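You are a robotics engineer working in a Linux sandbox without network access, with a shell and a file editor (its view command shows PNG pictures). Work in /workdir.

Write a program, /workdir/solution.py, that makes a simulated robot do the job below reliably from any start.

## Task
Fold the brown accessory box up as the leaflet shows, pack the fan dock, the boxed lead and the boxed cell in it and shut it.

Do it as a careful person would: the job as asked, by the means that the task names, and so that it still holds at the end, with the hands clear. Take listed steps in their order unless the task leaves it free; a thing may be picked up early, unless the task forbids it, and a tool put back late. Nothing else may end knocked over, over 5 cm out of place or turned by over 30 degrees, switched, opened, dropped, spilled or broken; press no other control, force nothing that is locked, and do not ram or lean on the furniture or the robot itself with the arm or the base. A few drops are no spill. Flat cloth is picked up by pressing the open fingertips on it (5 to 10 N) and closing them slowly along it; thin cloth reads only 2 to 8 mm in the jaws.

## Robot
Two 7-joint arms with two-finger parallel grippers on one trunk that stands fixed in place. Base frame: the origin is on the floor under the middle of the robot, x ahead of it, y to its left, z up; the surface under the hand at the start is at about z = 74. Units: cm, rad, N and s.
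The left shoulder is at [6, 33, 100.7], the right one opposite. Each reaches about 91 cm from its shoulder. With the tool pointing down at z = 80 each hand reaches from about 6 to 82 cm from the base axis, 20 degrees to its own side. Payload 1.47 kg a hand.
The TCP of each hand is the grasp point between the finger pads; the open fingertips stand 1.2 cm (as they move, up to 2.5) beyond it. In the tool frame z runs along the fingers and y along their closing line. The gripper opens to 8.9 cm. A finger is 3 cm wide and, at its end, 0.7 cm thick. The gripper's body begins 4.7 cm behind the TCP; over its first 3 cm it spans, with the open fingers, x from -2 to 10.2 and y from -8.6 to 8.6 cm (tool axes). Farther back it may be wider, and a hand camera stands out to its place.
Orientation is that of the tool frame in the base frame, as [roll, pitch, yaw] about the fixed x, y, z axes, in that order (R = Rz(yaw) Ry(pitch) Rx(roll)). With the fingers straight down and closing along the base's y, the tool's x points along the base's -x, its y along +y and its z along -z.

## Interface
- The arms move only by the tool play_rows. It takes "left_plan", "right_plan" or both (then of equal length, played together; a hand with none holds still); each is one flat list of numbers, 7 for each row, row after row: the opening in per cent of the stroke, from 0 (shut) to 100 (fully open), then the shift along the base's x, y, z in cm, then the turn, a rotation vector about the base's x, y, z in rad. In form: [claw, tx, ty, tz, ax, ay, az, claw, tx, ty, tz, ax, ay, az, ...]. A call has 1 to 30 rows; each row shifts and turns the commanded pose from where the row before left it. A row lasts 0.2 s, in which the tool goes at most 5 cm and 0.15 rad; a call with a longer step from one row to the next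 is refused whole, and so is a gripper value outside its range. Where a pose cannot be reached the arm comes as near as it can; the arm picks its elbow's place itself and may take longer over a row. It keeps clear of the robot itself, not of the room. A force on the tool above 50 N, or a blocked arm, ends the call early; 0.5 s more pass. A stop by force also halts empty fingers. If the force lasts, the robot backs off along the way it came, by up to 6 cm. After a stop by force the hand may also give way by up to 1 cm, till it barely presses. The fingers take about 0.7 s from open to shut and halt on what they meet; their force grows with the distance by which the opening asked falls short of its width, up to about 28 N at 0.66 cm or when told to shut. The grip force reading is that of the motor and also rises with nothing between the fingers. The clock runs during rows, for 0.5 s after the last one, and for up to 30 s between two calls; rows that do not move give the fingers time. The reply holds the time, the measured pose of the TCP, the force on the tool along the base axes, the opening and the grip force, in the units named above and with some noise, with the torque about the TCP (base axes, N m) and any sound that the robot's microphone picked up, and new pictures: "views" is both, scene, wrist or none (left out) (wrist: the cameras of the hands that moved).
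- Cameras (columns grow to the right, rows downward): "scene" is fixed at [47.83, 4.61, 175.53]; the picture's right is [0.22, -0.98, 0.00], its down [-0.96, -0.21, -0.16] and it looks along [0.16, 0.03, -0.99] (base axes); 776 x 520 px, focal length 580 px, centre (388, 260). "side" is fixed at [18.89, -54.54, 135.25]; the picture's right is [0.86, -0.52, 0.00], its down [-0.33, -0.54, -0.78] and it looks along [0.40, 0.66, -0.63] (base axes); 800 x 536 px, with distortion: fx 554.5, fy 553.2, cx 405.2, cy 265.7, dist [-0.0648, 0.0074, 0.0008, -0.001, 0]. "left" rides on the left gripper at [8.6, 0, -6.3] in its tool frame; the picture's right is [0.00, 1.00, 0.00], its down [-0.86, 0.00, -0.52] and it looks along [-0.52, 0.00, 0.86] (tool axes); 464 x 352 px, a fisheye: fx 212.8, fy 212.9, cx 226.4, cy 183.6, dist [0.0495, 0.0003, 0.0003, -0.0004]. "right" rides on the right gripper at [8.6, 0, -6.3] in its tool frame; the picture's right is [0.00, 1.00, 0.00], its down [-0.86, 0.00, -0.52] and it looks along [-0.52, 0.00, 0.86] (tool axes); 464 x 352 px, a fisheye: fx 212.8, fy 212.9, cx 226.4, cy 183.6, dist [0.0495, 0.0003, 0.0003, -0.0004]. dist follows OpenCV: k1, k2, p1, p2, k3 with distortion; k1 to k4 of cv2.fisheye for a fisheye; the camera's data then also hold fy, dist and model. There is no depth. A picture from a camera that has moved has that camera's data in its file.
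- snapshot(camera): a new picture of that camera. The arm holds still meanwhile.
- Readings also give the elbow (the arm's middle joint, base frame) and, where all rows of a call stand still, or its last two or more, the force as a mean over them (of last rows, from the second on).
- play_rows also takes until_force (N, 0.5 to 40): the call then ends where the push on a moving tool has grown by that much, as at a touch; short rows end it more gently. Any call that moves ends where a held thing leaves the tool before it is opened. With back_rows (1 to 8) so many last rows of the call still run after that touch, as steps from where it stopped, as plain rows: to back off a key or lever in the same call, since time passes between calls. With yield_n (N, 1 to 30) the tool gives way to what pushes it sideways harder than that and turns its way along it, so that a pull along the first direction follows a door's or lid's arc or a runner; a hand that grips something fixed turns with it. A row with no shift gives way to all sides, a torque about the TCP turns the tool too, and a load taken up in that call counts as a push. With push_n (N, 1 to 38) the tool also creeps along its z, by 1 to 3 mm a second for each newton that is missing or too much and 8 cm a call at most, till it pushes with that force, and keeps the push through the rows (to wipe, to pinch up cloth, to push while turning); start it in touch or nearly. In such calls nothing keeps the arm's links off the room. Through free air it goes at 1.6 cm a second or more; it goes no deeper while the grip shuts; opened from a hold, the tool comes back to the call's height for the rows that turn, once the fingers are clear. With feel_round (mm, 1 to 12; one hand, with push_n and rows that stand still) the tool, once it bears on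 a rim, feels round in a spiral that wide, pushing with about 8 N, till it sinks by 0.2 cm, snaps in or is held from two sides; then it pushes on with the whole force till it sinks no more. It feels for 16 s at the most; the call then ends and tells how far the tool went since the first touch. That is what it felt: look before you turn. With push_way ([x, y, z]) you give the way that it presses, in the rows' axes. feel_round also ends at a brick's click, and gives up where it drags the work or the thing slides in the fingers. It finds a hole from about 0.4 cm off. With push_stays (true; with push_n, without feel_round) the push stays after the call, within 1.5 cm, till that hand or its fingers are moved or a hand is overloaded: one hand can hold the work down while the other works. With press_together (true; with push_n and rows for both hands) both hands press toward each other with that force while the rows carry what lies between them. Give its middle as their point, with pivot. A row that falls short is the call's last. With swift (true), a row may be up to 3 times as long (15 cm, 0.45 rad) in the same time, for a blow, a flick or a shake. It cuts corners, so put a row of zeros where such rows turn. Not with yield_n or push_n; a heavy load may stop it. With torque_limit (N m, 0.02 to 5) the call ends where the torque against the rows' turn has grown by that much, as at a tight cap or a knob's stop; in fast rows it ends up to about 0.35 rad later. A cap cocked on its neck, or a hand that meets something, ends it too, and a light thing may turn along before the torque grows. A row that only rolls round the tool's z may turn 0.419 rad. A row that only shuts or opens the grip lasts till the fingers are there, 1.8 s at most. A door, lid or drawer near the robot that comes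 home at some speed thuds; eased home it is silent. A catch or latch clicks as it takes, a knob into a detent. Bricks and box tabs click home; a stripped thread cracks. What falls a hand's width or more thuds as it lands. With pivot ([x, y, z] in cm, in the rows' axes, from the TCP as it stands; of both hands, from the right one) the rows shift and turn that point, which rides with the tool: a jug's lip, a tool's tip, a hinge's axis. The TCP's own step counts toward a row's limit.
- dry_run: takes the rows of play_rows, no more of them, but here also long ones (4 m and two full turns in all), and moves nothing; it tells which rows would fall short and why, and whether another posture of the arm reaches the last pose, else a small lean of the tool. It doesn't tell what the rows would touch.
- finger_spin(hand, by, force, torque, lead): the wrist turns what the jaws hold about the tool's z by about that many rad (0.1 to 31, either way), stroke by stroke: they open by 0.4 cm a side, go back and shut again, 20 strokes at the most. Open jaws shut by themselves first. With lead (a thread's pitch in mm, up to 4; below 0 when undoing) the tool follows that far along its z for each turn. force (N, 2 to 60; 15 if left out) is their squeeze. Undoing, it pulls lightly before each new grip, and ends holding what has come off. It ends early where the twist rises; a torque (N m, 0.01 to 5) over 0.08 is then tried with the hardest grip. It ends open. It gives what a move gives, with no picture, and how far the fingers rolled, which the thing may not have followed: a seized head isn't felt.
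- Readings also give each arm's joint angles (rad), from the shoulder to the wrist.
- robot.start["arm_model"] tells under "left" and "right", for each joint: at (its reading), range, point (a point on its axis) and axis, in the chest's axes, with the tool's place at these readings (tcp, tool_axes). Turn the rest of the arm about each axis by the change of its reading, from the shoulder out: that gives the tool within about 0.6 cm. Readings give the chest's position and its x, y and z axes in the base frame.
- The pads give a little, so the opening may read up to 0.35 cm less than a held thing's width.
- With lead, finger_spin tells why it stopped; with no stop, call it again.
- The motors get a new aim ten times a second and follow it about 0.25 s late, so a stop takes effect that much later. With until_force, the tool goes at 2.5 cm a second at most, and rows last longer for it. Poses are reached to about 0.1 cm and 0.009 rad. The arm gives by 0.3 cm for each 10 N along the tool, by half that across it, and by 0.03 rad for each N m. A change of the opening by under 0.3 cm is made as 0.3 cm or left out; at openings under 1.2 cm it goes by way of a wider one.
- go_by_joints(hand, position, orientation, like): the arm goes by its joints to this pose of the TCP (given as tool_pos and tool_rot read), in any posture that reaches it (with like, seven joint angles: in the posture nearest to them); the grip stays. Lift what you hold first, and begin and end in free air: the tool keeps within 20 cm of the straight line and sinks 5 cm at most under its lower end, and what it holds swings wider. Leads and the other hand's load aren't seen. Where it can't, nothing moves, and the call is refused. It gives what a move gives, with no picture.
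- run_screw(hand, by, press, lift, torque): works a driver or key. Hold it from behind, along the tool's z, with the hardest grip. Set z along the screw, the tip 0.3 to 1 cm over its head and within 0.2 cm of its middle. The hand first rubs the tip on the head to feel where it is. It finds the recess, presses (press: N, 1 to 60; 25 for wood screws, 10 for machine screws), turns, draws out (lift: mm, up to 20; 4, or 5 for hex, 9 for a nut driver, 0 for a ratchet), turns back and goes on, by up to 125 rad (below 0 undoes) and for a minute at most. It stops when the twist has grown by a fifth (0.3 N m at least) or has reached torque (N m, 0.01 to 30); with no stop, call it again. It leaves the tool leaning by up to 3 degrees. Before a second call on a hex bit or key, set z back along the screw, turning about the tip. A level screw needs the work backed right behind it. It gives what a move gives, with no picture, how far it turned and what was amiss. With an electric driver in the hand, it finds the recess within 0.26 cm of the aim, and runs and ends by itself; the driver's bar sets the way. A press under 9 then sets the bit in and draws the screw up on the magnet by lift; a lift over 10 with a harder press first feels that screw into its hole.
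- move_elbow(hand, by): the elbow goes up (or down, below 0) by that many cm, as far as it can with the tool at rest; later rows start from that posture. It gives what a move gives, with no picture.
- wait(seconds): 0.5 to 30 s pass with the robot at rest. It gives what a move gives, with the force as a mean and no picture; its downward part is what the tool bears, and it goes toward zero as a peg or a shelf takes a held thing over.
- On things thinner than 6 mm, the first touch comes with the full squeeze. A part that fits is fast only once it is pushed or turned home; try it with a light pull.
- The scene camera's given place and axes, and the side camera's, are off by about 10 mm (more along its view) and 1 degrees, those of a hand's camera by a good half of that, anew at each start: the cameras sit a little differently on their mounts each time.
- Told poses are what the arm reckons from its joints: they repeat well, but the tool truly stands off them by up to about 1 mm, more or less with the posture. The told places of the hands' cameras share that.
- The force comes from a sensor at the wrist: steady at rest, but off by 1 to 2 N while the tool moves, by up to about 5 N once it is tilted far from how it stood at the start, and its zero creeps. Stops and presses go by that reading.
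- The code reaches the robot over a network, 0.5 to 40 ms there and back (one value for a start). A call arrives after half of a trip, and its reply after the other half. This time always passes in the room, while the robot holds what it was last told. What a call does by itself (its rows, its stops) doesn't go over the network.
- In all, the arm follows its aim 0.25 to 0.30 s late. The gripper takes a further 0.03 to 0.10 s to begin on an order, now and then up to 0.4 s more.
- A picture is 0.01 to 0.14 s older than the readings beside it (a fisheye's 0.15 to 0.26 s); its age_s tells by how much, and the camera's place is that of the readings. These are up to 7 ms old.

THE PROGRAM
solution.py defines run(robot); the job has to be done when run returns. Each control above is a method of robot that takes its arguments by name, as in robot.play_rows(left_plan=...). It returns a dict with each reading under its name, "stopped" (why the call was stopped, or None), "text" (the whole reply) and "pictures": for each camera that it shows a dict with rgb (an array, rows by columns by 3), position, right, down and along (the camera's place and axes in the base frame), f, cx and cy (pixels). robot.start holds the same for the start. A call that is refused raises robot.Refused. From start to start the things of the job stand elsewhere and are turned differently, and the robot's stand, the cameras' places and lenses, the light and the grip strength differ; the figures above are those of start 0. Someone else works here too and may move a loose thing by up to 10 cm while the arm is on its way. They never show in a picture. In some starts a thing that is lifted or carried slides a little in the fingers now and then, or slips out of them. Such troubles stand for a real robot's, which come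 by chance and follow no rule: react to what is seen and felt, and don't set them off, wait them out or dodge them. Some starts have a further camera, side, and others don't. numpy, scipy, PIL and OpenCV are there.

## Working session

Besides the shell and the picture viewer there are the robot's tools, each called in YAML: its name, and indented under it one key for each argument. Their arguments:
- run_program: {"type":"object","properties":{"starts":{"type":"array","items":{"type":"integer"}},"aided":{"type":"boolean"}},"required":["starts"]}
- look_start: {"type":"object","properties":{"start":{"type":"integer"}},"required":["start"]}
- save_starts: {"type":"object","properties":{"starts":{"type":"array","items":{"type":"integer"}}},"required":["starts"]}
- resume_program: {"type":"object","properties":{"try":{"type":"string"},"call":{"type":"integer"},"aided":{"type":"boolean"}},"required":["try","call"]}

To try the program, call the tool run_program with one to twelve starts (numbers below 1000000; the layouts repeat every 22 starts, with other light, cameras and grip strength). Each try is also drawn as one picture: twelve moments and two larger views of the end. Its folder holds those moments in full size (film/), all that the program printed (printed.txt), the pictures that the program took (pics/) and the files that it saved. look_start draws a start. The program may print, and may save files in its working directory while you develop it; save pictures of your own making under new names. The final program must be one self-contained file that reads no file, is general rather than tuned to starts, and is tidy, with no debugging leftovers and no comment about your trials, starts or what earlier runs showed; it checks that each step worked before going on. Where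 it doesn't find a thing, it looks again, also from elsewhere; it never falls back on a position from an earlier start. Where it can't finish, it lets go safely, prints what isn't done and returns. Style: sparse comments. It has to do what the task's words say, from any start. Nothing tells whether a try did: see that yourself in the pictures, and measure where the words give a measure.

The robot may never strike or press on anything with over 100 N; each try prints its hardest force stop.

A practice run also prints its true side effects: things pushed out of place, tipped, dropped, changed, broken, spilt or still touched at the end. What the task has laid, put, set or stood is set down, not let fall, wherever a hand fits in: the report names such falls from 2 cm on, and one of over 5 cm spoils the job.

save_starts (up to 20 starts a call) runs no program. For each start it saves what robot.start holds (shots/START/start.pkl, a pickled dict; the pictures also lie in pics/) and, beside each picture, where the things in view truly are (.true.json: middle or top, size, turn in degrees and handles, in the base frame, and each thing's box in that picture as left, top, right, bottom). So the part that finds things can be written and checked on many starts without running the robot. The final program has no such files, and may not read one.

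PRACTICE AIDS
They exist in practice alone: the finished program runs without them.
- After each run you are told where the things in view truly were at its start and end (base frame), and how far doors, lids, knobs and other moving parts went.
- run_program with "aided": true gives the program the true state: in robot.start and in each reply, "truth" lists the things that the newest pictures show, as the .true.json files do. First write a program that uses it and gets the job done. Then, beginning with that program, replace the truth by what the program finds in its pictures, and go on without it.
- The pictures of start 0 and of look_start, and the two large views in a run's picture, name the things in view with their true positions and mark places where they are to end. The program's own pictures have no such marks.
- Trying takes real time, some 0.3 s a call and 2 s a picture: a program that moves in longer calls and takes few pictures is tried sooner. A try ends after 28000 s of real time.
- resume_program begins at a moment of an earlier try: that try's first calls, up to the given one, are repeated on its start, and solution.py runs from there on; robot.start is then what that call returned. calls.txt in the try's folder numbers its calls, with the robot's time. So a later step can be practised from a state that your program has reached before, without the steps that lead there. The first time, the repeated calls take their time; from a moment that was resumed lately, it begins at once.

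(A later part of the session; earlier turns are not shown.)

run_program:
  starts: [6]
  aided: true

```text
start 6: the program crashed; ended at 166 s after 92 calls; force stops 0; side effects: ac box is still touched; ac box left front ear is still touched; picture: runs/016_start6/film.png
truly, at the start (base frame, cm): brown accessory box middle [52.9, 2.4, 74.1], turned -177.0 degrees; fan dock middle [61.7, 37.5, 75.0], turned 128.0 degrees; brown accessory box inside top [52.9, 2.2, 74.3], turned -177.0 degrees; boxed lead middle [44.6, 30.1, 74.9], turned 170.0 degrees; boxed cell middle [63.6, -37.1, 75.0], turned 110.0 degrees; brown accessory box right back ear middle [41.3, -8.8, 74.1], turned to 0.0 degrees (shut 90.0, open 0.0); brown accessory box right side middle [40.8, 1.7, 74.1], turned to 0.0 degrees (shut 90.0, open 0.0); brown accessory box right lid wing middle [42.9, -19.2, 74.1], turned to 0.0 degrees (shut 90.0, open 0.0); brown accessory box back wall middle [53.4, -8.2, 74.1], turned to -0.0 degrees (shut 90.0, open 0.0); brown accessory box right front ear middle [40.2, 12.5, 74.1], turned to -0.0 degrees (shut 90.0, open 0.0); brown accessory box inner wall middle [52.0, 18.5, 74.1], turned to -0.0 degrees (shut 90.0, open 0.0); brown accessory box wall top middle [52.2, 15.8, 74.1], turned to -0.0 degrees (shut 90.0, open 0.0); brown accessory box lid middle [53.9, -18.3, 74.1], turned to 0.0 degrees (shut 90.0, open 0.0); brown accessory box front wall middle [52.3, 13.0, 74.1], turned to -0.0 degrees (shut 90.0, open 0.0); brown accessory box lid flap middle [54.4, -28.0, 74.1], turned to 0.0 degrees (shut 90.0, open 0.0); brown accessory box left back ear middle [65.5, -7.6, 74.1], turned to 0.0 degrees (shut 90.0, open 0.0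)
truly, at the end (base frame, cm): brown accessory box middle [53.4, 2.5, 74.1], turned -177.0 degrees; fan dock middle [61.7, 37.5, 75.0], turned 128.0 degrees; brown accessory box inside top [53.4, 2.3, 74.3], turned -177.0 degrees; boxed lead middle [44.6, 30.1, 74.9], turned 170.0 degrees; boxed cell middle [63.6, -37.1, 75.0], turned 110.0 degrees; brown accessory box left front ear middle [63.5, 13.8, 76.4], turned to -0.9 degrees (shut 90.0, open 0.0); brown accessory box back wall middle [54.0, -8.1, 74.1], turned to 0.2 degrees (shut 90.0, open 0.0); brown accessory box left back ear middle [62.1, -5.5, 77.5], turned to 76.8 degrees (shut 90.0, open 0.0); brown accessory box left side middle [64.1, 3.1, 76.4], turned to 65.7 degrees (shut 90.0, open 0.0); brown accessory box right side middle [41.3, 1.8, 74.2], turned to 0.1 degrees (shut 90.0, open 0.0); brown accessory box right back ear middle [41.9, -8.8, 74.2], turned to 0.1 degrees (shut 90.0, open 0.0); brown accessory box front wall middle [52.8, 13.1, 74.2], turned to 0.0 degrees (shut 90.0, open 0.0); brown accessory box wall top middle [52.6, 15.9, 74.2], turned to -0.0 degrees (shut 90.0, open 0.0); brown accessory box inner wall middle [52.5, 18.6, 74.2], turned to -0.0 degrees (shut 90.0, open 0.0); brown accessory box lid middle [54.6, -18.2, 74.2], turned to -0.2 degrees (shut 90.0, open 0.0); brown accessory box right front ear middle [40.7, 12.5, 74.2], turned to -0.0 degrees (shut 90.0, open 0.0)
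truly, parts that move: brown accessory box right back ear turns from 90 (shut) to 0 (open) degrees: 0 at the start, 0 to 0.1 on the way, 0.1 at the end; brown accessory box right side turns from 90 (shut) to 0 (open) degrees: 0 at the start, 0 to 0.1 on the way, 0.1 at the end; brown accessory box right lid wing turns from 90 (shut) to 0 (open) degrees: 0 at the start, 0 to 0 on the way, -0 at the end; brown accessory box back wall turns from 90 (shut) to 0 (open) degrees: -0 at the start, -0 to 0.2 on the way, 0.2 at the end; brown accessory box right front ear turns from 90 (shut) to 0 (open) degrees: -0 at the start, -0 to -0 on the way, -0 at the end; brown accessory box inner wall turns from 90 (shut) to 0 (open) degrees: -0 at the start, -0 to -0 on the way, -0 at the end; brown accessory box wall top turns from 90 (shut) to 0 (open) degrees: -0 at the start, -0 to -0 on the way, -0 at the end; brown accessory box lid turns from 90 (shut) to 0 (open) degrees: 0 at the start, -0.2 to 0 on the way, -0.2 at the end
   push 4.4 4.81 [7.5 0.1 2.1]
   push 3.66 4.67 [18.3 -1.9 -0.1]
prise floor 0.03 felt -0.23 [18.3 -1.9 -0.1]
 top [8.8 1.  4.7] [13.13  2.15  3.93]
  [prised #20] ([52.9, 2.4, 74.1], -177.0, 0) fS=53
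  [released #23] ([52.9, 2.4, 74.1], -177.0, 0) fS=23
 swept [2.4 1.7 4. ]
  [swept #28] ([52.9, 2.5, 74.1], -177.0, 0) fS=136 fFE=-3 fBE=-3
  [side #31] ([52.9, 2.5, 74.1], -177.0, 0) fS=81 fFE=-1 fBE=-1
   push 4.4 6.22 [-32.    6.3  17.7]
prise floor -0.01 felt 1.32 [-32.    6.3  17.7]
 top [ 0.3  0.5 -0.1] [-13.89   1.95   3.43]
  [prised #44] ([53.1, 2.5, 74.1], -177.0, 0) fS=81 fFE=-1 fBE=-1
  [released #47] ([53.1, 2.5, 74.1], -177.0, 0) fS=81 fFE=-1 fBE=-1
 swept [0.4 0.3 0.1]
  [swept #52] ([53.2, 2.6, 74.1], -177.0, 0) fS=81 fFE=-1 fBE=-1
  [side #55] ([53.2, 2.6, 74.1], -177.0, 0) fS=81 fFE=-1 fBE=-1
 ear [-0.2 -0.9 -0.4]
  [ear held #69] ([53.3, 2.5, 74.1], -177.0, 0) fS=80 fFE=-1 fBE=136
  [ear #72] ([53.3, 2.5, 74.1], -177.0, 0) fS=71 fFE=-1 fBE=77
 ear [-0.2 -0.2 -0.7]
  [ear held #79] ([53.4, 2.5, 74.1], -177.0, 0) fS=71 fFE=-1 fBE=77
  [ear #82] ([53.4, 2.5, 74.1], -177.0, 0) fS=71 fFE=-1 fBE=77
Traceback (most recent call last):
  File "solution.py", line 438, in run
    j.fold_ear(j.front,1,1); j.fold_ear(j.front,-1,1,150)
    ~~~~~~~~~~^^^^^^^^^^^^^
  File "solution.py", line 321, in fold_ear
    raise Failed("no room beside an ear")
<run_path>.Failed: no room beside an ear
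```

```bash
cd /workdir; ls; ls dev runs; cat dev/core.py
```

```text
dev
pics
runs
shots
solution.py
start0
tmp
dev:
aid.py
core.py
e1.py
e2.py
e3.py
e4.py
e5.py
e6.py
e7.py
fold.py
lib0.py
m1.py
m2.py
mk.sh
mont.py
ortho.py

runs:
003_start13
004_start13
005_start12
006_start12
007_start12
008_start12
009_start12
010_start12
011_start12
012_start12
013_start12
014_start6
015_start6
016_start6
import numpy as np
from scipy.spatial.transform import Rotation

HANDS = ("left", "right")
STROKE = 8.87
FINGER = 0.7
X, Y, Z = np.eye(3)


class Failed(Exception):
    pass


def vec(*v):
    return np.array(v, float)


def unit(v):
    return v / np.linalg.norm(v)


def turn(axis, degrees):
    return Rotation.from_rotvec(np.radians(degrees) * np.asarray(axis, float)).as_matrix()


def rotvec(R):
    return Rotation.from_matrix(R).as_rotvec()


def sin(degrees):
    return np.sin(np.radians(degrees))


def cos(degrees):
    return np.cos(np.radians(degrees))


def tip_reach(width):
    """How far the fingertips stand beyond the TCP at this opening."""
    return np.sqrt(5.5 ** 2 - (width / 2 - 0.89) ** 2) - 2.99


def attitude(camera, lean=0.0, toward=X):
    """Fingers down, the wrist leaning `toward`, the hand camera on the side `camera`."""
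    R = np.column_stack([camera, np.cross(-Z, camera), -Z])
    return turn(unit(np.cross(Z, toward)), lean) @ R


class Pose:
    """A hand's pose, given by the point midway between its fingertips."""

    def __init__(self, tip, R, width=0.0):
        self.tip, self.R, self.width = np.array(tip, float), R, width

    @property
    def tcp(self):
        return self.tip - self.R[:, 2] * tip_reach(self.width)

    def shifted(self, by):
        return Pose(self.tip + by, self.R, self.width)

    def opened(self, width):
        return Pose(self.tip, self.R, width)


class Chain:
    """Kinematics of one arm."""

    def __init__(self, model, chest):
        self.at, self.range = np.array(model["at"]), np.array(model["range"])
        self.points = np.array(model["point"]) + chest
        self.axes = np.array([unit(np.array(a)) for a in model["axis"]])
        self.tcp = np.array(model["tcp"]) + chest
        self.R = Rotation.from_matrix(np.array(model["tool_axes"]).T).as_matrix()

    def forward(self, q):
        R, t, points, axes = np.eye(3), np.zeros(3), [], []
        steps = Rotation.from_rotvec(self.axes * (q - self.at)[:, None]).as_matrix()
        for point, axis, step in zip(self.points, self.axes, steps):
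            points.append(R @ point + t)
            axes.append(R @ axis)
            t, R = t + R @ (point - step @ point), R @ step
        return R @ self.tcp + t, R @ self.R, np.array(points), np.array(axes)

    def solve(self, pose):
        """Joint angles with the elbow up and out, or None if out of reach."""
        q, free = vec(0.4, 0.3, 0.15, 1.6, 0, 1.2, 0), [0, 1, 3, 4, 5, 6]
        for _ in range(80):
            p, R, points, axes = self.forward(q)
            miss = np.r_[pose.tcp - p, 30 * rotvec(pose.R @ R.T)]
            if np.linalg.norm(miss) < 0.05:
                q[6] = (q[6] + np.pi) % (2 * np.pi) - np.pi
                return q
            J = np.vstack([np.cross(axes, p - points).T, 30 * axes.T])[:, free]
            step = np.linalg.solve(J.T @ J + np.eye(6), J.T @ miss)
            q[free] += step * min(1, 0.5 / np.abs(step).max())
        return None


class Arms:
    """Plays poses on the robot and keeps track of what was commanded."""

    def __init__(self, robot):
        self.robot, self.reply = robot, robot.start
        chest = np.array(robot.start["chest position"])
        self.chain = {h: Chain(robot.start["arm_model"][h], chest) for h in HANDS}
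        self.aim = {}
        for h in HANDS:
            self.aim[h] = self.pose(h, self.width(h) if self.width(h) > 0.2 else 0.0)

    def width(self, hand):
        return min(STROKE, max(0.0, self.reply[hand + "_grip_width"]))

    def force(self, hand):
        return np.array(self.reply[hand + "_contact_force"])

    def joints(self, hand):
        return np.array(self.reply[hand + "_joint angles"])

    def pose(self, hand, width=None):
        """The measured pose."""
        width = self.aim[hand].width if width is None else width
        R = Rotation.from_euler("xyz", self.reply[hand + "_tool_rot"]).as_matrix()
        return Pose(self.reply[hand + "_tool_pos"] + R[:, 2] * tip_reach(width), R, width)

    def rows(self, hand, poses, step, swing):
        last, out = self.aim[hand], []
        for pose in poses:
            spin = rotvec(pose.R @ last.R.T)
            way = max(np.linalg.norm(pose.tip - last.tip), np.linalg.norm(pose.tcp - last.tcp))
            n = max(1, int(np.ceil(max(way / step, np.linalg.norm(spin) / swing) - 1e-6)))
            for k in np.arange(1, n + 1) / n:
                R = Rotation.from_rotvec(spin * k).as_matrix() @ last.R
                out.append(Pose(last.tip + k * (pose.tip - last.tip), R, last.width + k * (pose.width - last.width)))
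            last = pose
        return out

    def play(self, paths, step=3.5, swing=0.14, **options):
        """Runs each hand through its poses; False if the robot stopped on the way."""
        rows = {h: self.rows(h, path, step, swing) for h, path in paths.items()}
        count = max(len(r) for r in rows.values())
        for first in range(0, count, 30):
            plans = {h + "_plan": [] for h in rows}
            for h, r in rows.items():
                for i in range(first, min(count, first + 30)):
                    pose, last = r[min(i, len(r) - 1)], self.aim[h]
                    row = [min(100, 100 * pose.width / STROKE), *(pose.tcp - last.tcp), *rotvec(pose.R @ last.R.T)]
                    plans[h + "_plan"] += [float(v) for v in row]
                    self.aim[h] = pose
            self.reply = self.robot.play_rows(**plans, **options)
            if self.reply["stopped"] or "push_n" in options:
                for h in rows:
                    self.aim[h] = self.pose(h)
            if self.reply["stopped"]:
                return False
        return True

    def move(self, hand, *poses, **options):
        return self.play({hand: poses}, **options)

    def shift(self, hand, by, **options):
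        return self.move(hand, self.aim[hand].shifted(by), **options)

    def grip(self, hand, width):
        aim = self.aim[hand]
        pose = Pose(aim.tcp + aim.R[:, 2] * tip_reach(width), aim.R, width)
        self.move(hand, pose, pose)

    def swing_to(self, hand, pose):
        """Goes to a pose in free air, ending in the preferred posture."""
        q = self.chain[hand].solve(pose)
        if q is None:
            raise Failed("a place is out of the %s hand's reach" % hand)
        if abs(pose.width - self.aim[hand].width) > 0.05:
            self.grip(hand, pose.width)
        self.reply = self.robot.go_by_joints(
            hand=hand, position=pose.tcp.tolist(),
            orientation=Rotation.from_matrix(pose.R).as_euler("xyz").tolist(), like=q.tolist())
        self.aim[hand] = self.pose(hand)
```

```bash
cd /workdir; cat dev/fold.py; cat dev/aid.py; cat dev/m1.py; cat dev/mk.sh; cat dev/mont.py
```

```text
CARD = 0.3
SIDE_X, WALL = 9.65, 4.9
FRONT_Y, BACK_Y = 8.15, -8.15
EAR_Y, EAR = 7.75, 5.5
ROLL_TOP, INNER = 0.72, 4.6
LID, FLAP = 15.3, 4.0
WING_X, WING = 9.2, 3.8


class Frame:
    """The box's axes: y toward the front wall, x across it away from the robot, z = 0 on the table."""

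    def __init__(self, origin, heading):
        self.origin, self.heading = np.array(origin, float), heading
        self.y = vec(cos(heading), sin(heading), 0)
        self.x = np.cross(self.y, Z) * (1 if self.y[1] >= 0 else -1)
        self.axes = np.column_stack([self.x, self.y, Z])

    def at(self, x, y, z=0.0):
        return self.origin + self.axes @ vec(x, y, z)

    def local(self, point):
        return (point - self.origin) @ self.axes


class Job:
    def __init__(self, robot):
        self.arms = Arms(robot)
        self.table = 74.0

    def set_box(self, box):
        self.box = box
        self.front, self.back = HANDS if box.y[1] >= 0 else HANDS[::-1]

    def outward(self, hand):
        return self.box.y if hand == self.front else -self.box.y

    def rise(self, hand, height=15.0):
        aim = self.arms.aim[hand]
        if aim.tip[2] < self.table + height - 0.5:
            self.arms.shift(hand, Z * (self.table + height - aim.tip[2]))

    def travel(self, hand, pose, height=15.0):
        """Goes over everything to a point straight above the pose."""
        self.rise(hand, height)
        self.arms.swing_to(hand, pose.shifted(Z * max(0, self.table + height - pose.tip[2])))

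    def park(self, hand):
        spot = self.box.at(-4, 0, 20) + 26 * self.outward(hand)
        self.travel(hand, Pose(spot, attitude(self.outward(hand))))

    def hold(self, hand, x, y, force=30.0, lean=20.0):
        """Presses the card onto the table and stays there."""
        out = self.outward(hand)
        pose = Pose(self.box.at(x, y, CARD + 1.5 * sin(lean) + 0.3), attitude(out, lean, out))
        if np.linalg.norm(rotvec(pose.R @ self.arms.aim[hand].R.T)) < 0.2 and self.arms.aim[hand].tip[2] < self.table + 2:
            self.arms.move(hand, self.arms.aim[hand].shifted(1.5 * Z), pose.shifted(Z), pose, step=2)
        else:
            self.travel(hand, pose)
            self.arms.move(hand, pose.shifted(Z), pose)
        self.arms.move(hand, *[pose] * 6, push_n=force, push_stays=True, push_way=[0, 0, -1])

    def prise(self, hand, crease, out, length, camera, angle, preload=1.15):
        """Lifts a flat panel by the friction of a fingertip on its edge; returns where its crease was felt."""
        arms, R = self.arms, attitude(camera)

        def at(d, z):
            return Pose(crease + out * (d + FINGER) + Z * z, R)

        self.travel(hand, at(length + 1.0, 0.6))
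        arms.move(hand, at(length + 1.0, 0.6))
        arms.move(hand, at(length + 1.0, -0.5), step=0.12, until_force=4)
        floor = arms.pose(hand).tip[2] - crease[2]
        arms.move(hand, at(length + 0.9, floor - 0.2))
        d = length - 0.5
        for _ in range(5):
            arms.move(hand, at(d, floor - 0.2), step=0.35)
            felt = (arms.pose(hand).tip - crease) @ out - FINGER
            log("   push", round(d, 2), round(felt, 2), arms.force(hand))
            if felt - d > preload - 0.15:
                break
            d = felt - preload
        log("prise floor %.2f felt %.2f" % (floor, felt - length), arms.force(hand))
        crease = crease + out * (felt - length)
        path = []
        for a in np.arange(0.0, angle + 0.1, 12.5 / length):
            r = length - preload * (1 - 0.35 * sin(a))
            path.append(at(r * cos(a), floor + r * sin(a) + np.interp(a * length, [0, 30], [-0.15, 0.2]) * cos(a)))
        arms.move(hand, *path)
        log(" top", arms.force(hand), self.box.local(arms.pose(hand).tip))
        loaded = np.linalg.norm(arms.force(hand)) > 2.5
        note("prised")
        arms.move(hand, at((length + 0.6) * cos(angle), (length + 0.6) * sin(angle)),
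                  at(length + 1.2, (length + 0.6) * sin(angle)), step=1.2)
        return crease, loaded

    def sweep(self, hand, crease, out, length, camera, angle, dwell=0):
        """Takes a raised panel on with the face of an upright finger and bends it over to the angle."""
        arms, R = self.arms, attitude(camera)

        def at(d, z):
            return Pose(crease + out * (d + FINGER) + Z * z, R)

        arms.move(hand, at(length + 1.2, 0.5))
        path = []
        for a in np.arange(20.0, angle + 0.1, 5.0).tolist() + [angle]:
            r = length - np.interp(a, [20, 60, 90], [0.8, 0.5, 0.9])
            below = np.interp(a, [20, 60, 90], [1.0, 0.8, 0.0])
            path.append(at(r * cos(a) + CARD / 2 * sin(a), CARD / 2 + r * sin(a) - CARD / 2 * cos(a) - below))
        arms.move(hand, *path, step=0.6)
        if dwell:
            arms.robot.wait(seconds=dwell)
        log(" swept", arms.force(hand))
        note("swept")
        back = [at((length + 0.8) * cos(a), (length + 0.8) * sin(a)) for a in np.arange(angle, 89, -12.0)]
        arms.move(hand, *back, at(1.5, length + 2), step=1.5)

    def raise_side(self, sign, dwell=0):
        self.hold(self.back, -3.0 * sign, -2.0)
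        look(self)
        crease, out = self.box.at(sign * SIDE_X, 2.0), sign * self.box.x
        crease, ok = self.prise(self.front, crease, out, WALL, self.box.y, 55)
        note("released")
        self.sweep(self.front, crease, out, WALL, self.box.y, 142, dwell)
        note("side")

    def fold_ear(self, hand, sign, end, angle=140, dwell=3):
        """Turns an ear in about its upright crease."""
        box, arms = self.box, self.arms
        R = attitude(end * box.y)
        path = []
        for a in np.arange(-30.0, angle + 0.1, 7.5).tolist() + [angle]:
            along = vec(-sign * sin(a), end * cos(a), 0)
            normal = vec(sign * cos(a), end * sin(a), 0)
            corner = vec(1.0 * np.sign(normal[0]), 1.5 * np.sign(normal[1]), 0) * np.minimum(1, 4 * abs(normal))
            p = vec(sign * SIDE_X, end * EAR_Y, 1.0) + 3.8 * along + CARD / 2 * normal + corner
            path.append(Pose(box.at(*p), R))
        self.travel(hand, path[0], 9.0)
        if not arms.move(hand, path[0], until_force=8):
            raise Failed("no room beside an ear")
        arms.move(hand, *path, step=0.8)
        arms.robot.wait(seconds=dwell)
        log(" ear", arms.force(hand))
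        note("ear held")
        arms.move(hand, *path[-2:-9:-1], path[-8].shifted(6 * Z), step=2)
        note("ear")

    def roll_pose(self, s, z, lean, width, x=0.0):
        """The inner finger's tip at s inside the front crease and height z."""
        box = self.box
        across = -box.y * cos(lean) + Z * sin(lean)
        return Pose(box.at(x, FRONT_Y - s, z) - across * width / 2, attitude(box.x, lean, box.y), width)

    def roll_front(self):
        box, arms, hand = self.box, self.arms, self.front
        crease, ok = self.prise(hand, box.at(0, FRONT_Y), box.y, WALL + ROLL_TOP + INNER, box.x, 50, 0.8)
        note("released")
        look(self)
        at = self.roll_pose
        arms.move(hand, at(-12.5, 6, 45, 0), at(-12.0, 1.6, 45, 0), at(-9.2, 1.6, 45, 0), step=2)
        path = [at(-9.0 * cos(a) - 0.5, 9.0 * sin(a), 45, np.interp(a, [35, 75], [0, 5])) for a in np.arange(15, 91, 7.5)]
        arms.move(hand, *path, step=1.0)
        log("up", arms.force(hand)); note("front up")
        for b in np.arange(10, 181, 10):
            s = ROLL_TOP * sin(b / 2) + 3.7 * sin(b) - CARD / 2 * cos(b) - np.interp(b, [0, 45], [0.5, 0])
            z = CARD / 2 + WALL + ROLL_TOP * cos(b / 2) + 3.7 * cos(b) + CARD / 2 * sin(b)
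            lean = np.interp(b, [40, 90, 120], [45, 25, 0])
            width = (s + CARD / 2) / cos(lean) if b >= 70 else 5.0
            arms.move(hand, at(s, z, lean, width), step=0.5, swing=0.07)
            if b % 20 == 0 or b > 140:
                log(b, round(width, 2), arms.width(hand), arms.force(hand), end="")
                note("roll")
        arms.grip(hand, 0.3)
        log("squeeze", arms.width(hand), arms.force(hand)); note("squeezed")
        arms.grip(hand, 3.0)
        note("opened")
        self.rise(hand)
        note("risen")


np.set_printoptions(precision=2, suppress=True, linewidth=200)
TRUE = {}
SHORT = {"right side": "nS", "left side": "fS", "right front ear": "nFE", "left front ear": "fFE", "right back ear": "nBE", "left back ear": "fBE",
         "front wall": "FW", "wall top": "WT", "inner wall": "IW", "back wall": "BW", "lid": "LID", "lid flap": "FL", "right lid wing": "nW", "left lid wing": "fW"}
ROBOT = [None]
CAMS = ["left", "right"]


def log(*a):
    print(*a)


def truth(cams=None):
    seen = {}
    for c in cams or CAMS:
        for t in ROBOT[0].snapshot(camera=c).get("truth") or []:
            seen[t["name"].replace("brown accessory box", "").strip() or "box"] = t
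    TRUE.update(seen)
    return seen


def note(tag, cams=None):
    s = truth(cams)
    b = s.get("box")
    print("  [%s #%d]" % (tag, ROBOT[0].n), b and (b["centre"], b["yaw"], b["tilt"]), " ".join("%s=%.0f" % (v, s[k]["now"]) for k, v in SHORT.items() if k in s and abs(s[k]["now"]) > 0.5))


def look(job):
    s = truth()
    if "box" not in s:
        s = truth(["side", "scene"])
    b = s["box"]
    heading = b["yaw"] + 270.0
    if "right side" in s and "left side" in s:
        d = np.array(s["left side"]["pivot"]) - s["right side"]["pivot"]
        h = np.degrees(np.arctan2(d[1], d[0])) + 90
        heading += np.clip((h - heading + 180) % 360 - 180, -0.5, 0.5)
    job.set_box(Frame([b["centre"][0], b["centre"][1], 74.0], heading))


class Spy:
    def __init__(self, robot):
        self.r = robot
        self.n = 0
        self.start = robot.start
        self.Refused = robot.Refused
        if "arm_model" not in self.start:
            self.start["arm_model"] = MODEL

    def __getattr__(self, name):
        def call(**kw):
            self.n += 1
            rep = getattr(self.r, name)(**kw)
            x = [l for l in rep["text"].split("\n") if not l.startswith(("left", "right", "chest", "t:", "stops so far")) and "as much as was asked" not in l]
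            if x and name != "snapshot":
                print("NOTE", name, [l[:220] for l in x])
            return rep
        return call


def begin(robot):
    robot = ROBOT[0] = Spy(robot)
    job = Job(robot)
    look(job)
    return job


MODEL = {'left': {'at': [1.32732, -0.70721, -0.76376, 2.18533, -0.46653, 1.51704, -2.41554], 'range': [[-3.05433, 3.05433], [-2.02458, 2.05949], [-3.05433, 3.05433], [-0.05236, 3.15905], [-3.05433, 3.05433], [-1.65806, 3.10669], [-3.05433, 3.05433]], 'point': [[6.0, 33.0, 0.0], [6.0, 33.0, 0.0], [1.41, 51.48, 22.27], [5.63, 49.55, 24.74], [33.81, 29.21, 29.77], [33.81, 29.21, 29.77], [39.48, 24.17, 20.06]], 'axis': [[0.0, 0.0, -1.0], [0.9705, 0.2411, 0.0], [0.1567, -0.6306, -0.7602], [0.5742, 0.6844, -0.4493], [-0.7469, 0.6627, 0.0549], [0.6637, 0.748, -0.0002], [0.001, -0.0006, 1.0]], 'slides': [False, False, False, False, False, False, False], 'tcp': [39.47, 24.18, 5.08], 'tool_axes': [[-1.0, -0.0003, 0.001], [-0.0002, 1.0, 0.0006], [-0.001, 0.0006, -1.0]]}, 'right': {'at': [0.50615, -0.00646, 0.06842, 1.96262, 0.00017, 1.1849, -2.56651], 'range': [[-3.05433, 3.05433], [-2.02458, 2.05949], [-3.05433, 3.05433], [-0.05236, 3.15905], [-3.05433, 3.05433], [-1.65806, 3.10669], [-3.05433, 3.05433]], 'point': [[6.0, -33.0, 0.0], [6.0, -33.0, 0.0], [5.84, -33.09, 29.3], [10.24, -30.24, 29.33], [39.33, -11.41, 23.64], [39.33, -11.41, 23.64], [45.72, -7.28, 13.94]], 'axis': [[0.0, 0.0, 1.0], [-0.4848, 0.8746, 0.0], [-0.0056, -0.0031, 1.0], [-0.5434, 0.8395, -0.0004], [0.778, 0.5034, -0.376], [-0.5433, 0.8395, -0.0002], [0.0005, 0.0001, -1.0]], 'slides': [False, False, False, False, False, False, False], 'tcp': [45.73, -7.28, -1.04], 'tool_axes': [[-1.0, 0.0006, -0.0005], [0.0006, 1.0, 0.0001], [0.0005, 0.0001, -1.0]]}}
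def run(robot):
    j=begin(robot)
    j.park(j.front); j.park(j.back)
    j.raise_side(1,12)
    j.raise_side(-1,12)
    j.park(j.back); j.hold(j.front,0,2); look(j)
    j.fold_ear(j.back,1,-1); j.fold_ear(j.back,-1,-1,150)
    j.park(j.front); j.hold(j.back,0,-3.5); look(j)
    j.fold_ear(j.front,1,1); j.fold_ear(j.front,-1,1,150)
    note('ears',['side','scene','left','right'])
#!/bin/bash
cd /workdir; cat dev/core.py dev/fold.py dev/aid.py "$1" > solution.py; python3 -c "import ast;ast.parse(open('solution.py').read())"
import sys,cv2,numpy as np
# usage: mont.py out cols scale files...  (file[:x0,y0,x1,y1])
out,cols,sc=sys.argv[1],int(sys.argv[2]),float(sys.argv[3])
ims=[]
for f in sys.argv[4:]:
    c=None
    if ':' in f: f,c=f.split(':'); c=list(map(int,c.split(',')))
    im=cv2.imread(f)
    if c: im=im[c[1]:c[3],c[0]:c[2]]
    im=cv2.resize(im,None,fx=sc,fy=sc,interpolation=cv2.INTER_CUBIC if sc>1 else cv2.INTER_AREA)
    cv2.putText(im,f.split('/')[-1][:-4],(4,16),0,0.5,(0,255,255),1)
    ims.append(im)
h=max(i.shape[0] for i in ims); w=max(i.shape[1] for i in ims)
ims=[cv2.copyMakeBorder(i,0,h-i.shape[0],0,w-i.shape[1],0) for i in ims]
while len(ims)%cols: ims.append(ims[0]*0)
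cv2.imwrite(out,np.vstack([np.hstack(ims[i:i+cols]) for i in range(0,len(ims),cols)]))
```

View /workdir/start0/pics/000_scene.png

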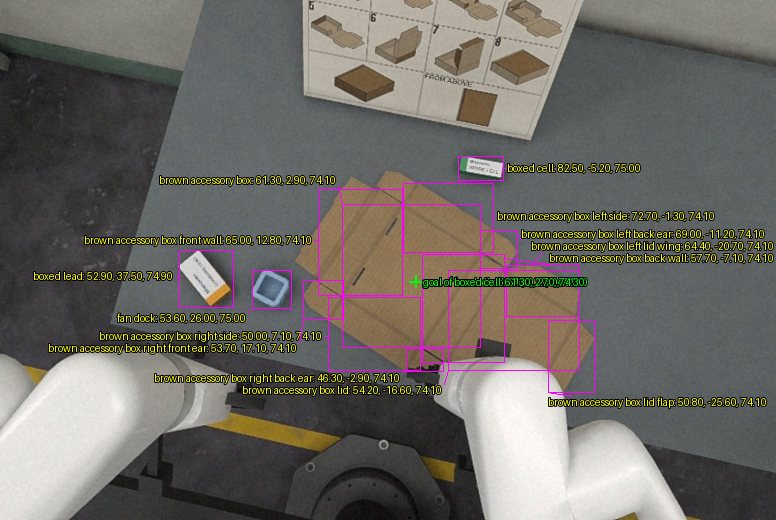

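```bash
cd /workdir; ls runs/016_start6 runs/016_start6/film; cat runs/016_start6/printed.txt | cut -c1-220; cat shots/6/pics/000_scene.true.json | head -c 5000
```

```text
runs/016_start6:
calls.txt
film
film.png
pics
printed.txt
solution.py

runs/016_start6/film:
00_0s.png
01_14s.png
02_27s.png
03_44s.png
04_62s.png
05_78s.png
06_87s.png
07_106s.png
08_123s.png
09_137s.png
10_156s.png
11_166s.png
   push 4.4 4.81 [7.5 0.1 2.1]
   push 3.66 4.67 [18.3 -1.9 -0.1]
prise floor 0.03 felt -0.23 [18.3 -1.9 -0.1]
 top [8.8 1.  4.7] [13.13  2.15  3.93]
  [prised #20] ([52.9, 2.4, 74.1], -177.0, 0) fS=53
  [released #23] ([52.9, 2.4, 74.1], -177.0, 0) fS=23
 swept [2.4 1.7 4. ]
  [swept #28] ([52.9, 2.5, 74.1], -177.0, 0) fS=136 fFE=-3 fBE=-3
  [side #31] ([52.9, 2.5, 74.1], -177.0, 0) fS=81 fFE=-1 fBE=-1
   push 4.4 6.22 [-32.    6.3  17.7]
prise floor -0.01 felt 1.32 [-32.    6.3  17.7]
 top [ 0.3  0.5 -0.1] [-13.89   1.95   3.43]
  [prised #44] ([53.1, 2.5, 74.1], -177.0, 0) fS=81 fFE=-1 fBE=-1
  [released #47] ([53.1, 2.5, 74.1], -177.0, 0) fS=81 fFE=-1 fBE=-1
 swept [0.4 0.3 0.1]
  [swept #52] ([53.2, 2.6, 74.1], -177.0, 0) fS=81 fFE=-1 fBE=-1
  [side #55] ([53.2, 2.6, 74.1], -177.0, 0) fS=81 fFE=-1 fBE=-1
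 ear [-0.2 -0.9 -0.4]
  [ear held #69] ([53.3, 2.5, 74.1], -177.0, 0) fS=80 fFE=-1 fBE=136
  [ear #72] ([53.3, 2.5, 74.1], -177.0, 0) fS=71 fFE=-1 fBE=77
 ear [-0.2 -0.2 -0.7]
  [ear held #79] ([53.4, 2.5, 74.1], -177.0, 0) fS=71 fFE=-1 fBE=77
  [ear #82] ([53.4, 2.5, 74.1], -177.0, 0) fS=71 fFE=-1 fBE=77
Traceback (most recent call last):
  File "solution.py", line 438, in run
    j.fold_ear(j.front,1,1); j.fold_ear(j.front,-1,1,150)
    ~~~~~~~~~~^^^^^^^^^^^^^
  File "solution.py", line 321, in fold_ear
    raise Failed("no room beside an ear")
<run_path>.Failed: no room beside an ear
{"time_s": 0.0, "things": [{"name": "brown accessory box", "centre": [52.9, 2.4, 74.1], "size": [19.3, 16.3, 0.3], "yaw": -177.0, "tilt": 0, "foot_top_z": [74.0, 74.3], "box": [309, 222, 399, 318]}, {"name": "fan dock", "centre": [61.7, 37.5, 75.0], "size": [5.4, 5.4, 2.0], "yaw": 128.0, "tilt": 0, "foot_top_z": [74.0, 76.0], "box": [226, 139, 254, 165]}, {"name": "brown accessory box inside", "top": [52.9, 2.2, 74.3], "size": [16.6, 12.6], "yaw": -177.0}, {"name": "boxed lead", "centre": [44.6, 30.1, 74.9], "size": [9.0, 4.4, 1.9], "yaw": 170.0, "tilt": 0, "foot_top_z": [74.0, 75.9], "box": [181, 205, 225, 250]}, {"name": "boxed cell", "centre": [63.6, -37.1, 75.0], "size": [7.4, 2.6, 2.1], "yaw": 110.0, "tilt": 0, "foot_top_z": [74.0, 76.1], "box": [514, 348, 558, 375]}, {"name": "brown accessory box right back ear", "centre": [41.3, -8.8, 74.1], "handles": [[41.8, -10.9, 74.1]], "moves": "turns", "axis": [-1.0, -0.05, 0.0], "pivot": [41.1, -6.1, 74.1], "now": 0.0, "shut_open": [90.0, 0.0]}, {"name": "brown accessory box right side", "centre": [40.8, 1.7, 74.1], "moves": "turns", "axis": [-0.05, 1.0, 0.0], "pivot": [43.2, 1.9, 74.1], "now": 0.0, "shut_open": [90.0, 0.0]}, {"name": "brown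 accessory box right lid wing", "centre": [42.9, -19.2, 74.1], "handles": [[41.5, -20.4, 74.1]], "moves": "turns", "axis": [-0.05, 1.0, 0.0], "pivot": [44.7, -18.8, 74.1], "now": 0.0, "shut_open": [90.0, 0.0], "box": [363, 358, 426, 416]}, {"name": "brown accessory box back wall", "centre": [53.4, -8.2, 74.1], "moves": "turns", "axis": [-1.0, -0.05, 0.0], "pivot": [53.3, -5.8, 74.1], "now": -0.0, "shut_open": [90.0, 0.0], "box": [358, 266, 419, 358]}, {"name": "brown accessory box right front ear", "centre": [40.2, 12.5, 74.1], "handles": [[40.5, 14.8, 74.1]], "moves": "turns", "axis": [1.0, 0.05, 0.0], "pivot": [40.3, 9.6, 74.1], "now": -0.0, "shut_open": [90.0, 0.0]}, {"name": "brown accessory box inner wall", "centre": [52.0, 18.5, 74.1], "handles": [[52.0, 20.1, 74.1]], "moves": "turns", "axis": [1.0, 0.05, 0.0], "pivot": [52.2, 16.1, 74.1], "now": -0.0, "shut_open": [90.0, 0.0], "box": [282, 198, 312, 225]}, {"name": "brown accessory box wall top", "centre": [52.2, 15.8, 74.1], "moves": "turns", "axis": [1.0, 0.05, 0.0], "pivot": [52.2, 15.4, 74.1], "now": -0.0, "shut_open": [90.0, 0.0], "box": [298, 208, 314, 228]}, {"name": "brown accessory box lid", "centre": [53.9, -18.3, 74.1], "moves": "turns", "axis": [-1.0, -0.05, 0.0], "pivot": [53.5, -10.7, 74.1], "now": 0.0, "shut_open": [90.0, 0.0], "box": [362, 281, 484, 405]}, {"name": "brown accessory box front wall", "centre": [52.3, 13.0, 74.1], "moves": "turns", "axis": [1.0, 0.05, 0.0], "pivot": [52.4, 10.5, 74.1], "now": -0.0, "shut_open": [90.0, 0.0], "box": [299, 209, 334, 253]}, {"name": "brown accessory box lid flap", "centre": [54.4, -28.0, 74.1], "handles": [[54.5, -29.3, 74.1]], "moves": "turns", "axis": [-1.0, -0.05, 0.0], "pivot": [54.3, -26.0, 74.1], "now": 0.0, "shut_open": [90.0, 0.0], "box": [431, 327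, 497, 411]}, {"name": "brown accessory box left back ear", "centre": [65.5, -7.6, 74.1], "handles": [[64.6, -9.7, 74.1]], "moves": "turns", "axis": [-1.0, -0.05, 0.0], "pivot": [65.4, -4.8, 74.1], "now": 0.0, "shut_open": [90.0, 0.0], "box": [399, 247, 431, 279]}]}
```

```bash
cd /workdir; ls tmp pics | head -80; python3 - <<'E'
import json
for s in range(22):
    t=json.load(open(f'shots/{s}/pics/000_scene.true.json'))['things']
    d={x['name']:x for x in t}
    for c in ['side','left','right']:
        for x in json.load(open(f'shots/{s}/pics/000_{c}.true.json'))['things']: d.setdefault(x['name'],x)
    b=d['brown accessory box']
    print(s,b['centre'][:2],round((b['yaw']+180+180)%360-180), [(k[:10],d[k]['centre'][:2],d[k]['yaw']) for k in d if not k.startswith('brown')])
E
```

```text
pics:

tmp:
a.png
b.png
m0.png
m1.png
0 [61.3, 2.9] -20 [('fan dock', [53.6, 26.0], 75.0), ('boxed lead', [52.9, 37.5], 53.0), ('boxed cell', [82.5, -5.2], -88.0)]
1 [60.5, -5.6] 22 [('fan dock', [46.0, 15.4], -124.0), ('boxed lead', [61.3, 26.1], 45.0), ('boxed cell', [53.5, -57.9], -13.0)]
2 [57.3, 18.5] -3 [('fan dock', [77.6, 35.4], 60.0), ('boxed lead', [45.1, 39.1], -141.0), ('boxed cell', [48.6, -23.4], 56.0)]
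3 [51.0, 7.8] 32 [('fan dock', [39.2, 32.8], -18.0), ('boxed lead', [67.4, 31.2], 84.0), ('boxed cell', [59.9, -30.1], -54.0)]
4 [59.5, 2.6] 15 [('fan dock', [51.1, 37.3], 60.0), ('boxed lead', [68.2, 32.4], -85.0), ('boxed cell', [60.2, -41.0], 83.0)]
5 [59.8, -8.0] 28 [('fan dock', [72.7, 14.6], 23.0), ('boxed lead', [61.1, 20.4], 114.0), ('boxed cell', [51.5, -32.1], -154.0)]
6 [52.9, 2.4] 3 [('fan dock', [61.7, 37.5], 128.0), ('boxed lead', [44.6, 30.1], 170.0), ('boxed cell', [63.6, -37.1], 110.0)]
7 [65.7, 1.2] -30 [('fan dock', [76.1, 38.4], -56.0), ('boxed lead', [65.8, 33.1], -129.0), ('boxed cell', [51.1, -45.5], -28.0)]
8 [62.6, -5.9] -22 [('fan dock', [73.3, 19.4], -164.0), ('boxed lead', [60.6, 25.2], 132.0), ('boxed cell', [57.6, -43.3], 158.0)]
9 [57.1, -2.6] 24 [('fan dock', [77.0, 12.2], -94.0), ('boxed lead', [68.4, 21.2], 92.0), ('boxed cell', [82.4, -46.3], 103.0)]
10 [53.2, 15.7] -23 [('fan dock', [49.6, 37.2], -28.0), ('boxed lead', [49.6, 47.5], 10.0), ('boxed cell', [54.0, -35.4], 10.0)]
11 [51.3, 11.1] 9 [('fan dock', [61.6, 39.8], -37.0), ('boxed lead', [41.6, 34.7], 26.0), ('boxed cell', [73.6, -28.8], 151.0)]
12 [62.7, 8.6] 9 [('fan dock', [74.4, 31.8], 18.0), ('boxed lead', [57.5, 45.1], 125.0), ('boxed cell', [74.3, -31.0], 99.0)]
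13 [52.4, 8.8] 1 [('fan dock', [73.7, 24.1], -61.0), ('boxed lead', [55.5, 40.8], 156.0), ('boxed cell', [46.1, -42.6], -155.0)]
14 [59.5, 16.0] 3 [('fan dock', [46.0, 44.8], 109.0), ('boxed lead', [56.3, 41.9], -46.0), ('boxed cell', [44.4, -25.9], 85.0)]
15 [50.4, 3.4] 1 [('fan dock', [59.9, 38.9], -147.0), ('boxed lead', [33.5, 31.4], 109.0), ('boxed cell', [57.9, -45.1], -151.0)]
16 [61.2, 18.3] -34 [('fan dock', [65.5, 48.2], 16.0), ('boxed lead', [83.9, 41.8], 7.0), ('boxed cell', [78.4, -25.8], -6.0)]
17 [56.8, -7.0] -4 [('fan dock', [63.1, 23.7], 93.0), ('boxed lead', [49.3, 20.2], -150.0), ('boxed cell', [66.6, -43.3], 151.0)]
18 [58.1, -4.8] -136 [('fan dock', [75.1, 29.9], -30.0), ('boxed lead', [57.5, 36.4], 76.0), ('boxed cell', [63.3, -35.2], -67.0)]
19 [46.9, 7.2] 19 [('fan dock', [61.2, 30.1], -90.0), ('boxed lead', [75.3, 40.8], -102.0), ('boxed cell', [62.5, -48.2], -175.0)]
20 [67.4, 7.9] -37 [('fan dock', [71.7, 33.6], -106.0), ('boxed lead', [54.5, 26.5], -167.0), ('boxed cell', [70.8, -36.9], -158.0)]
21 [56.7, 4.8] 15 [('fan dock', [74.8, 25.1], 23.0), ('boxed lead', [45.9, 28.7], 27.0), ('boxed cell', [57.7, -34.4], 177.0)]
```

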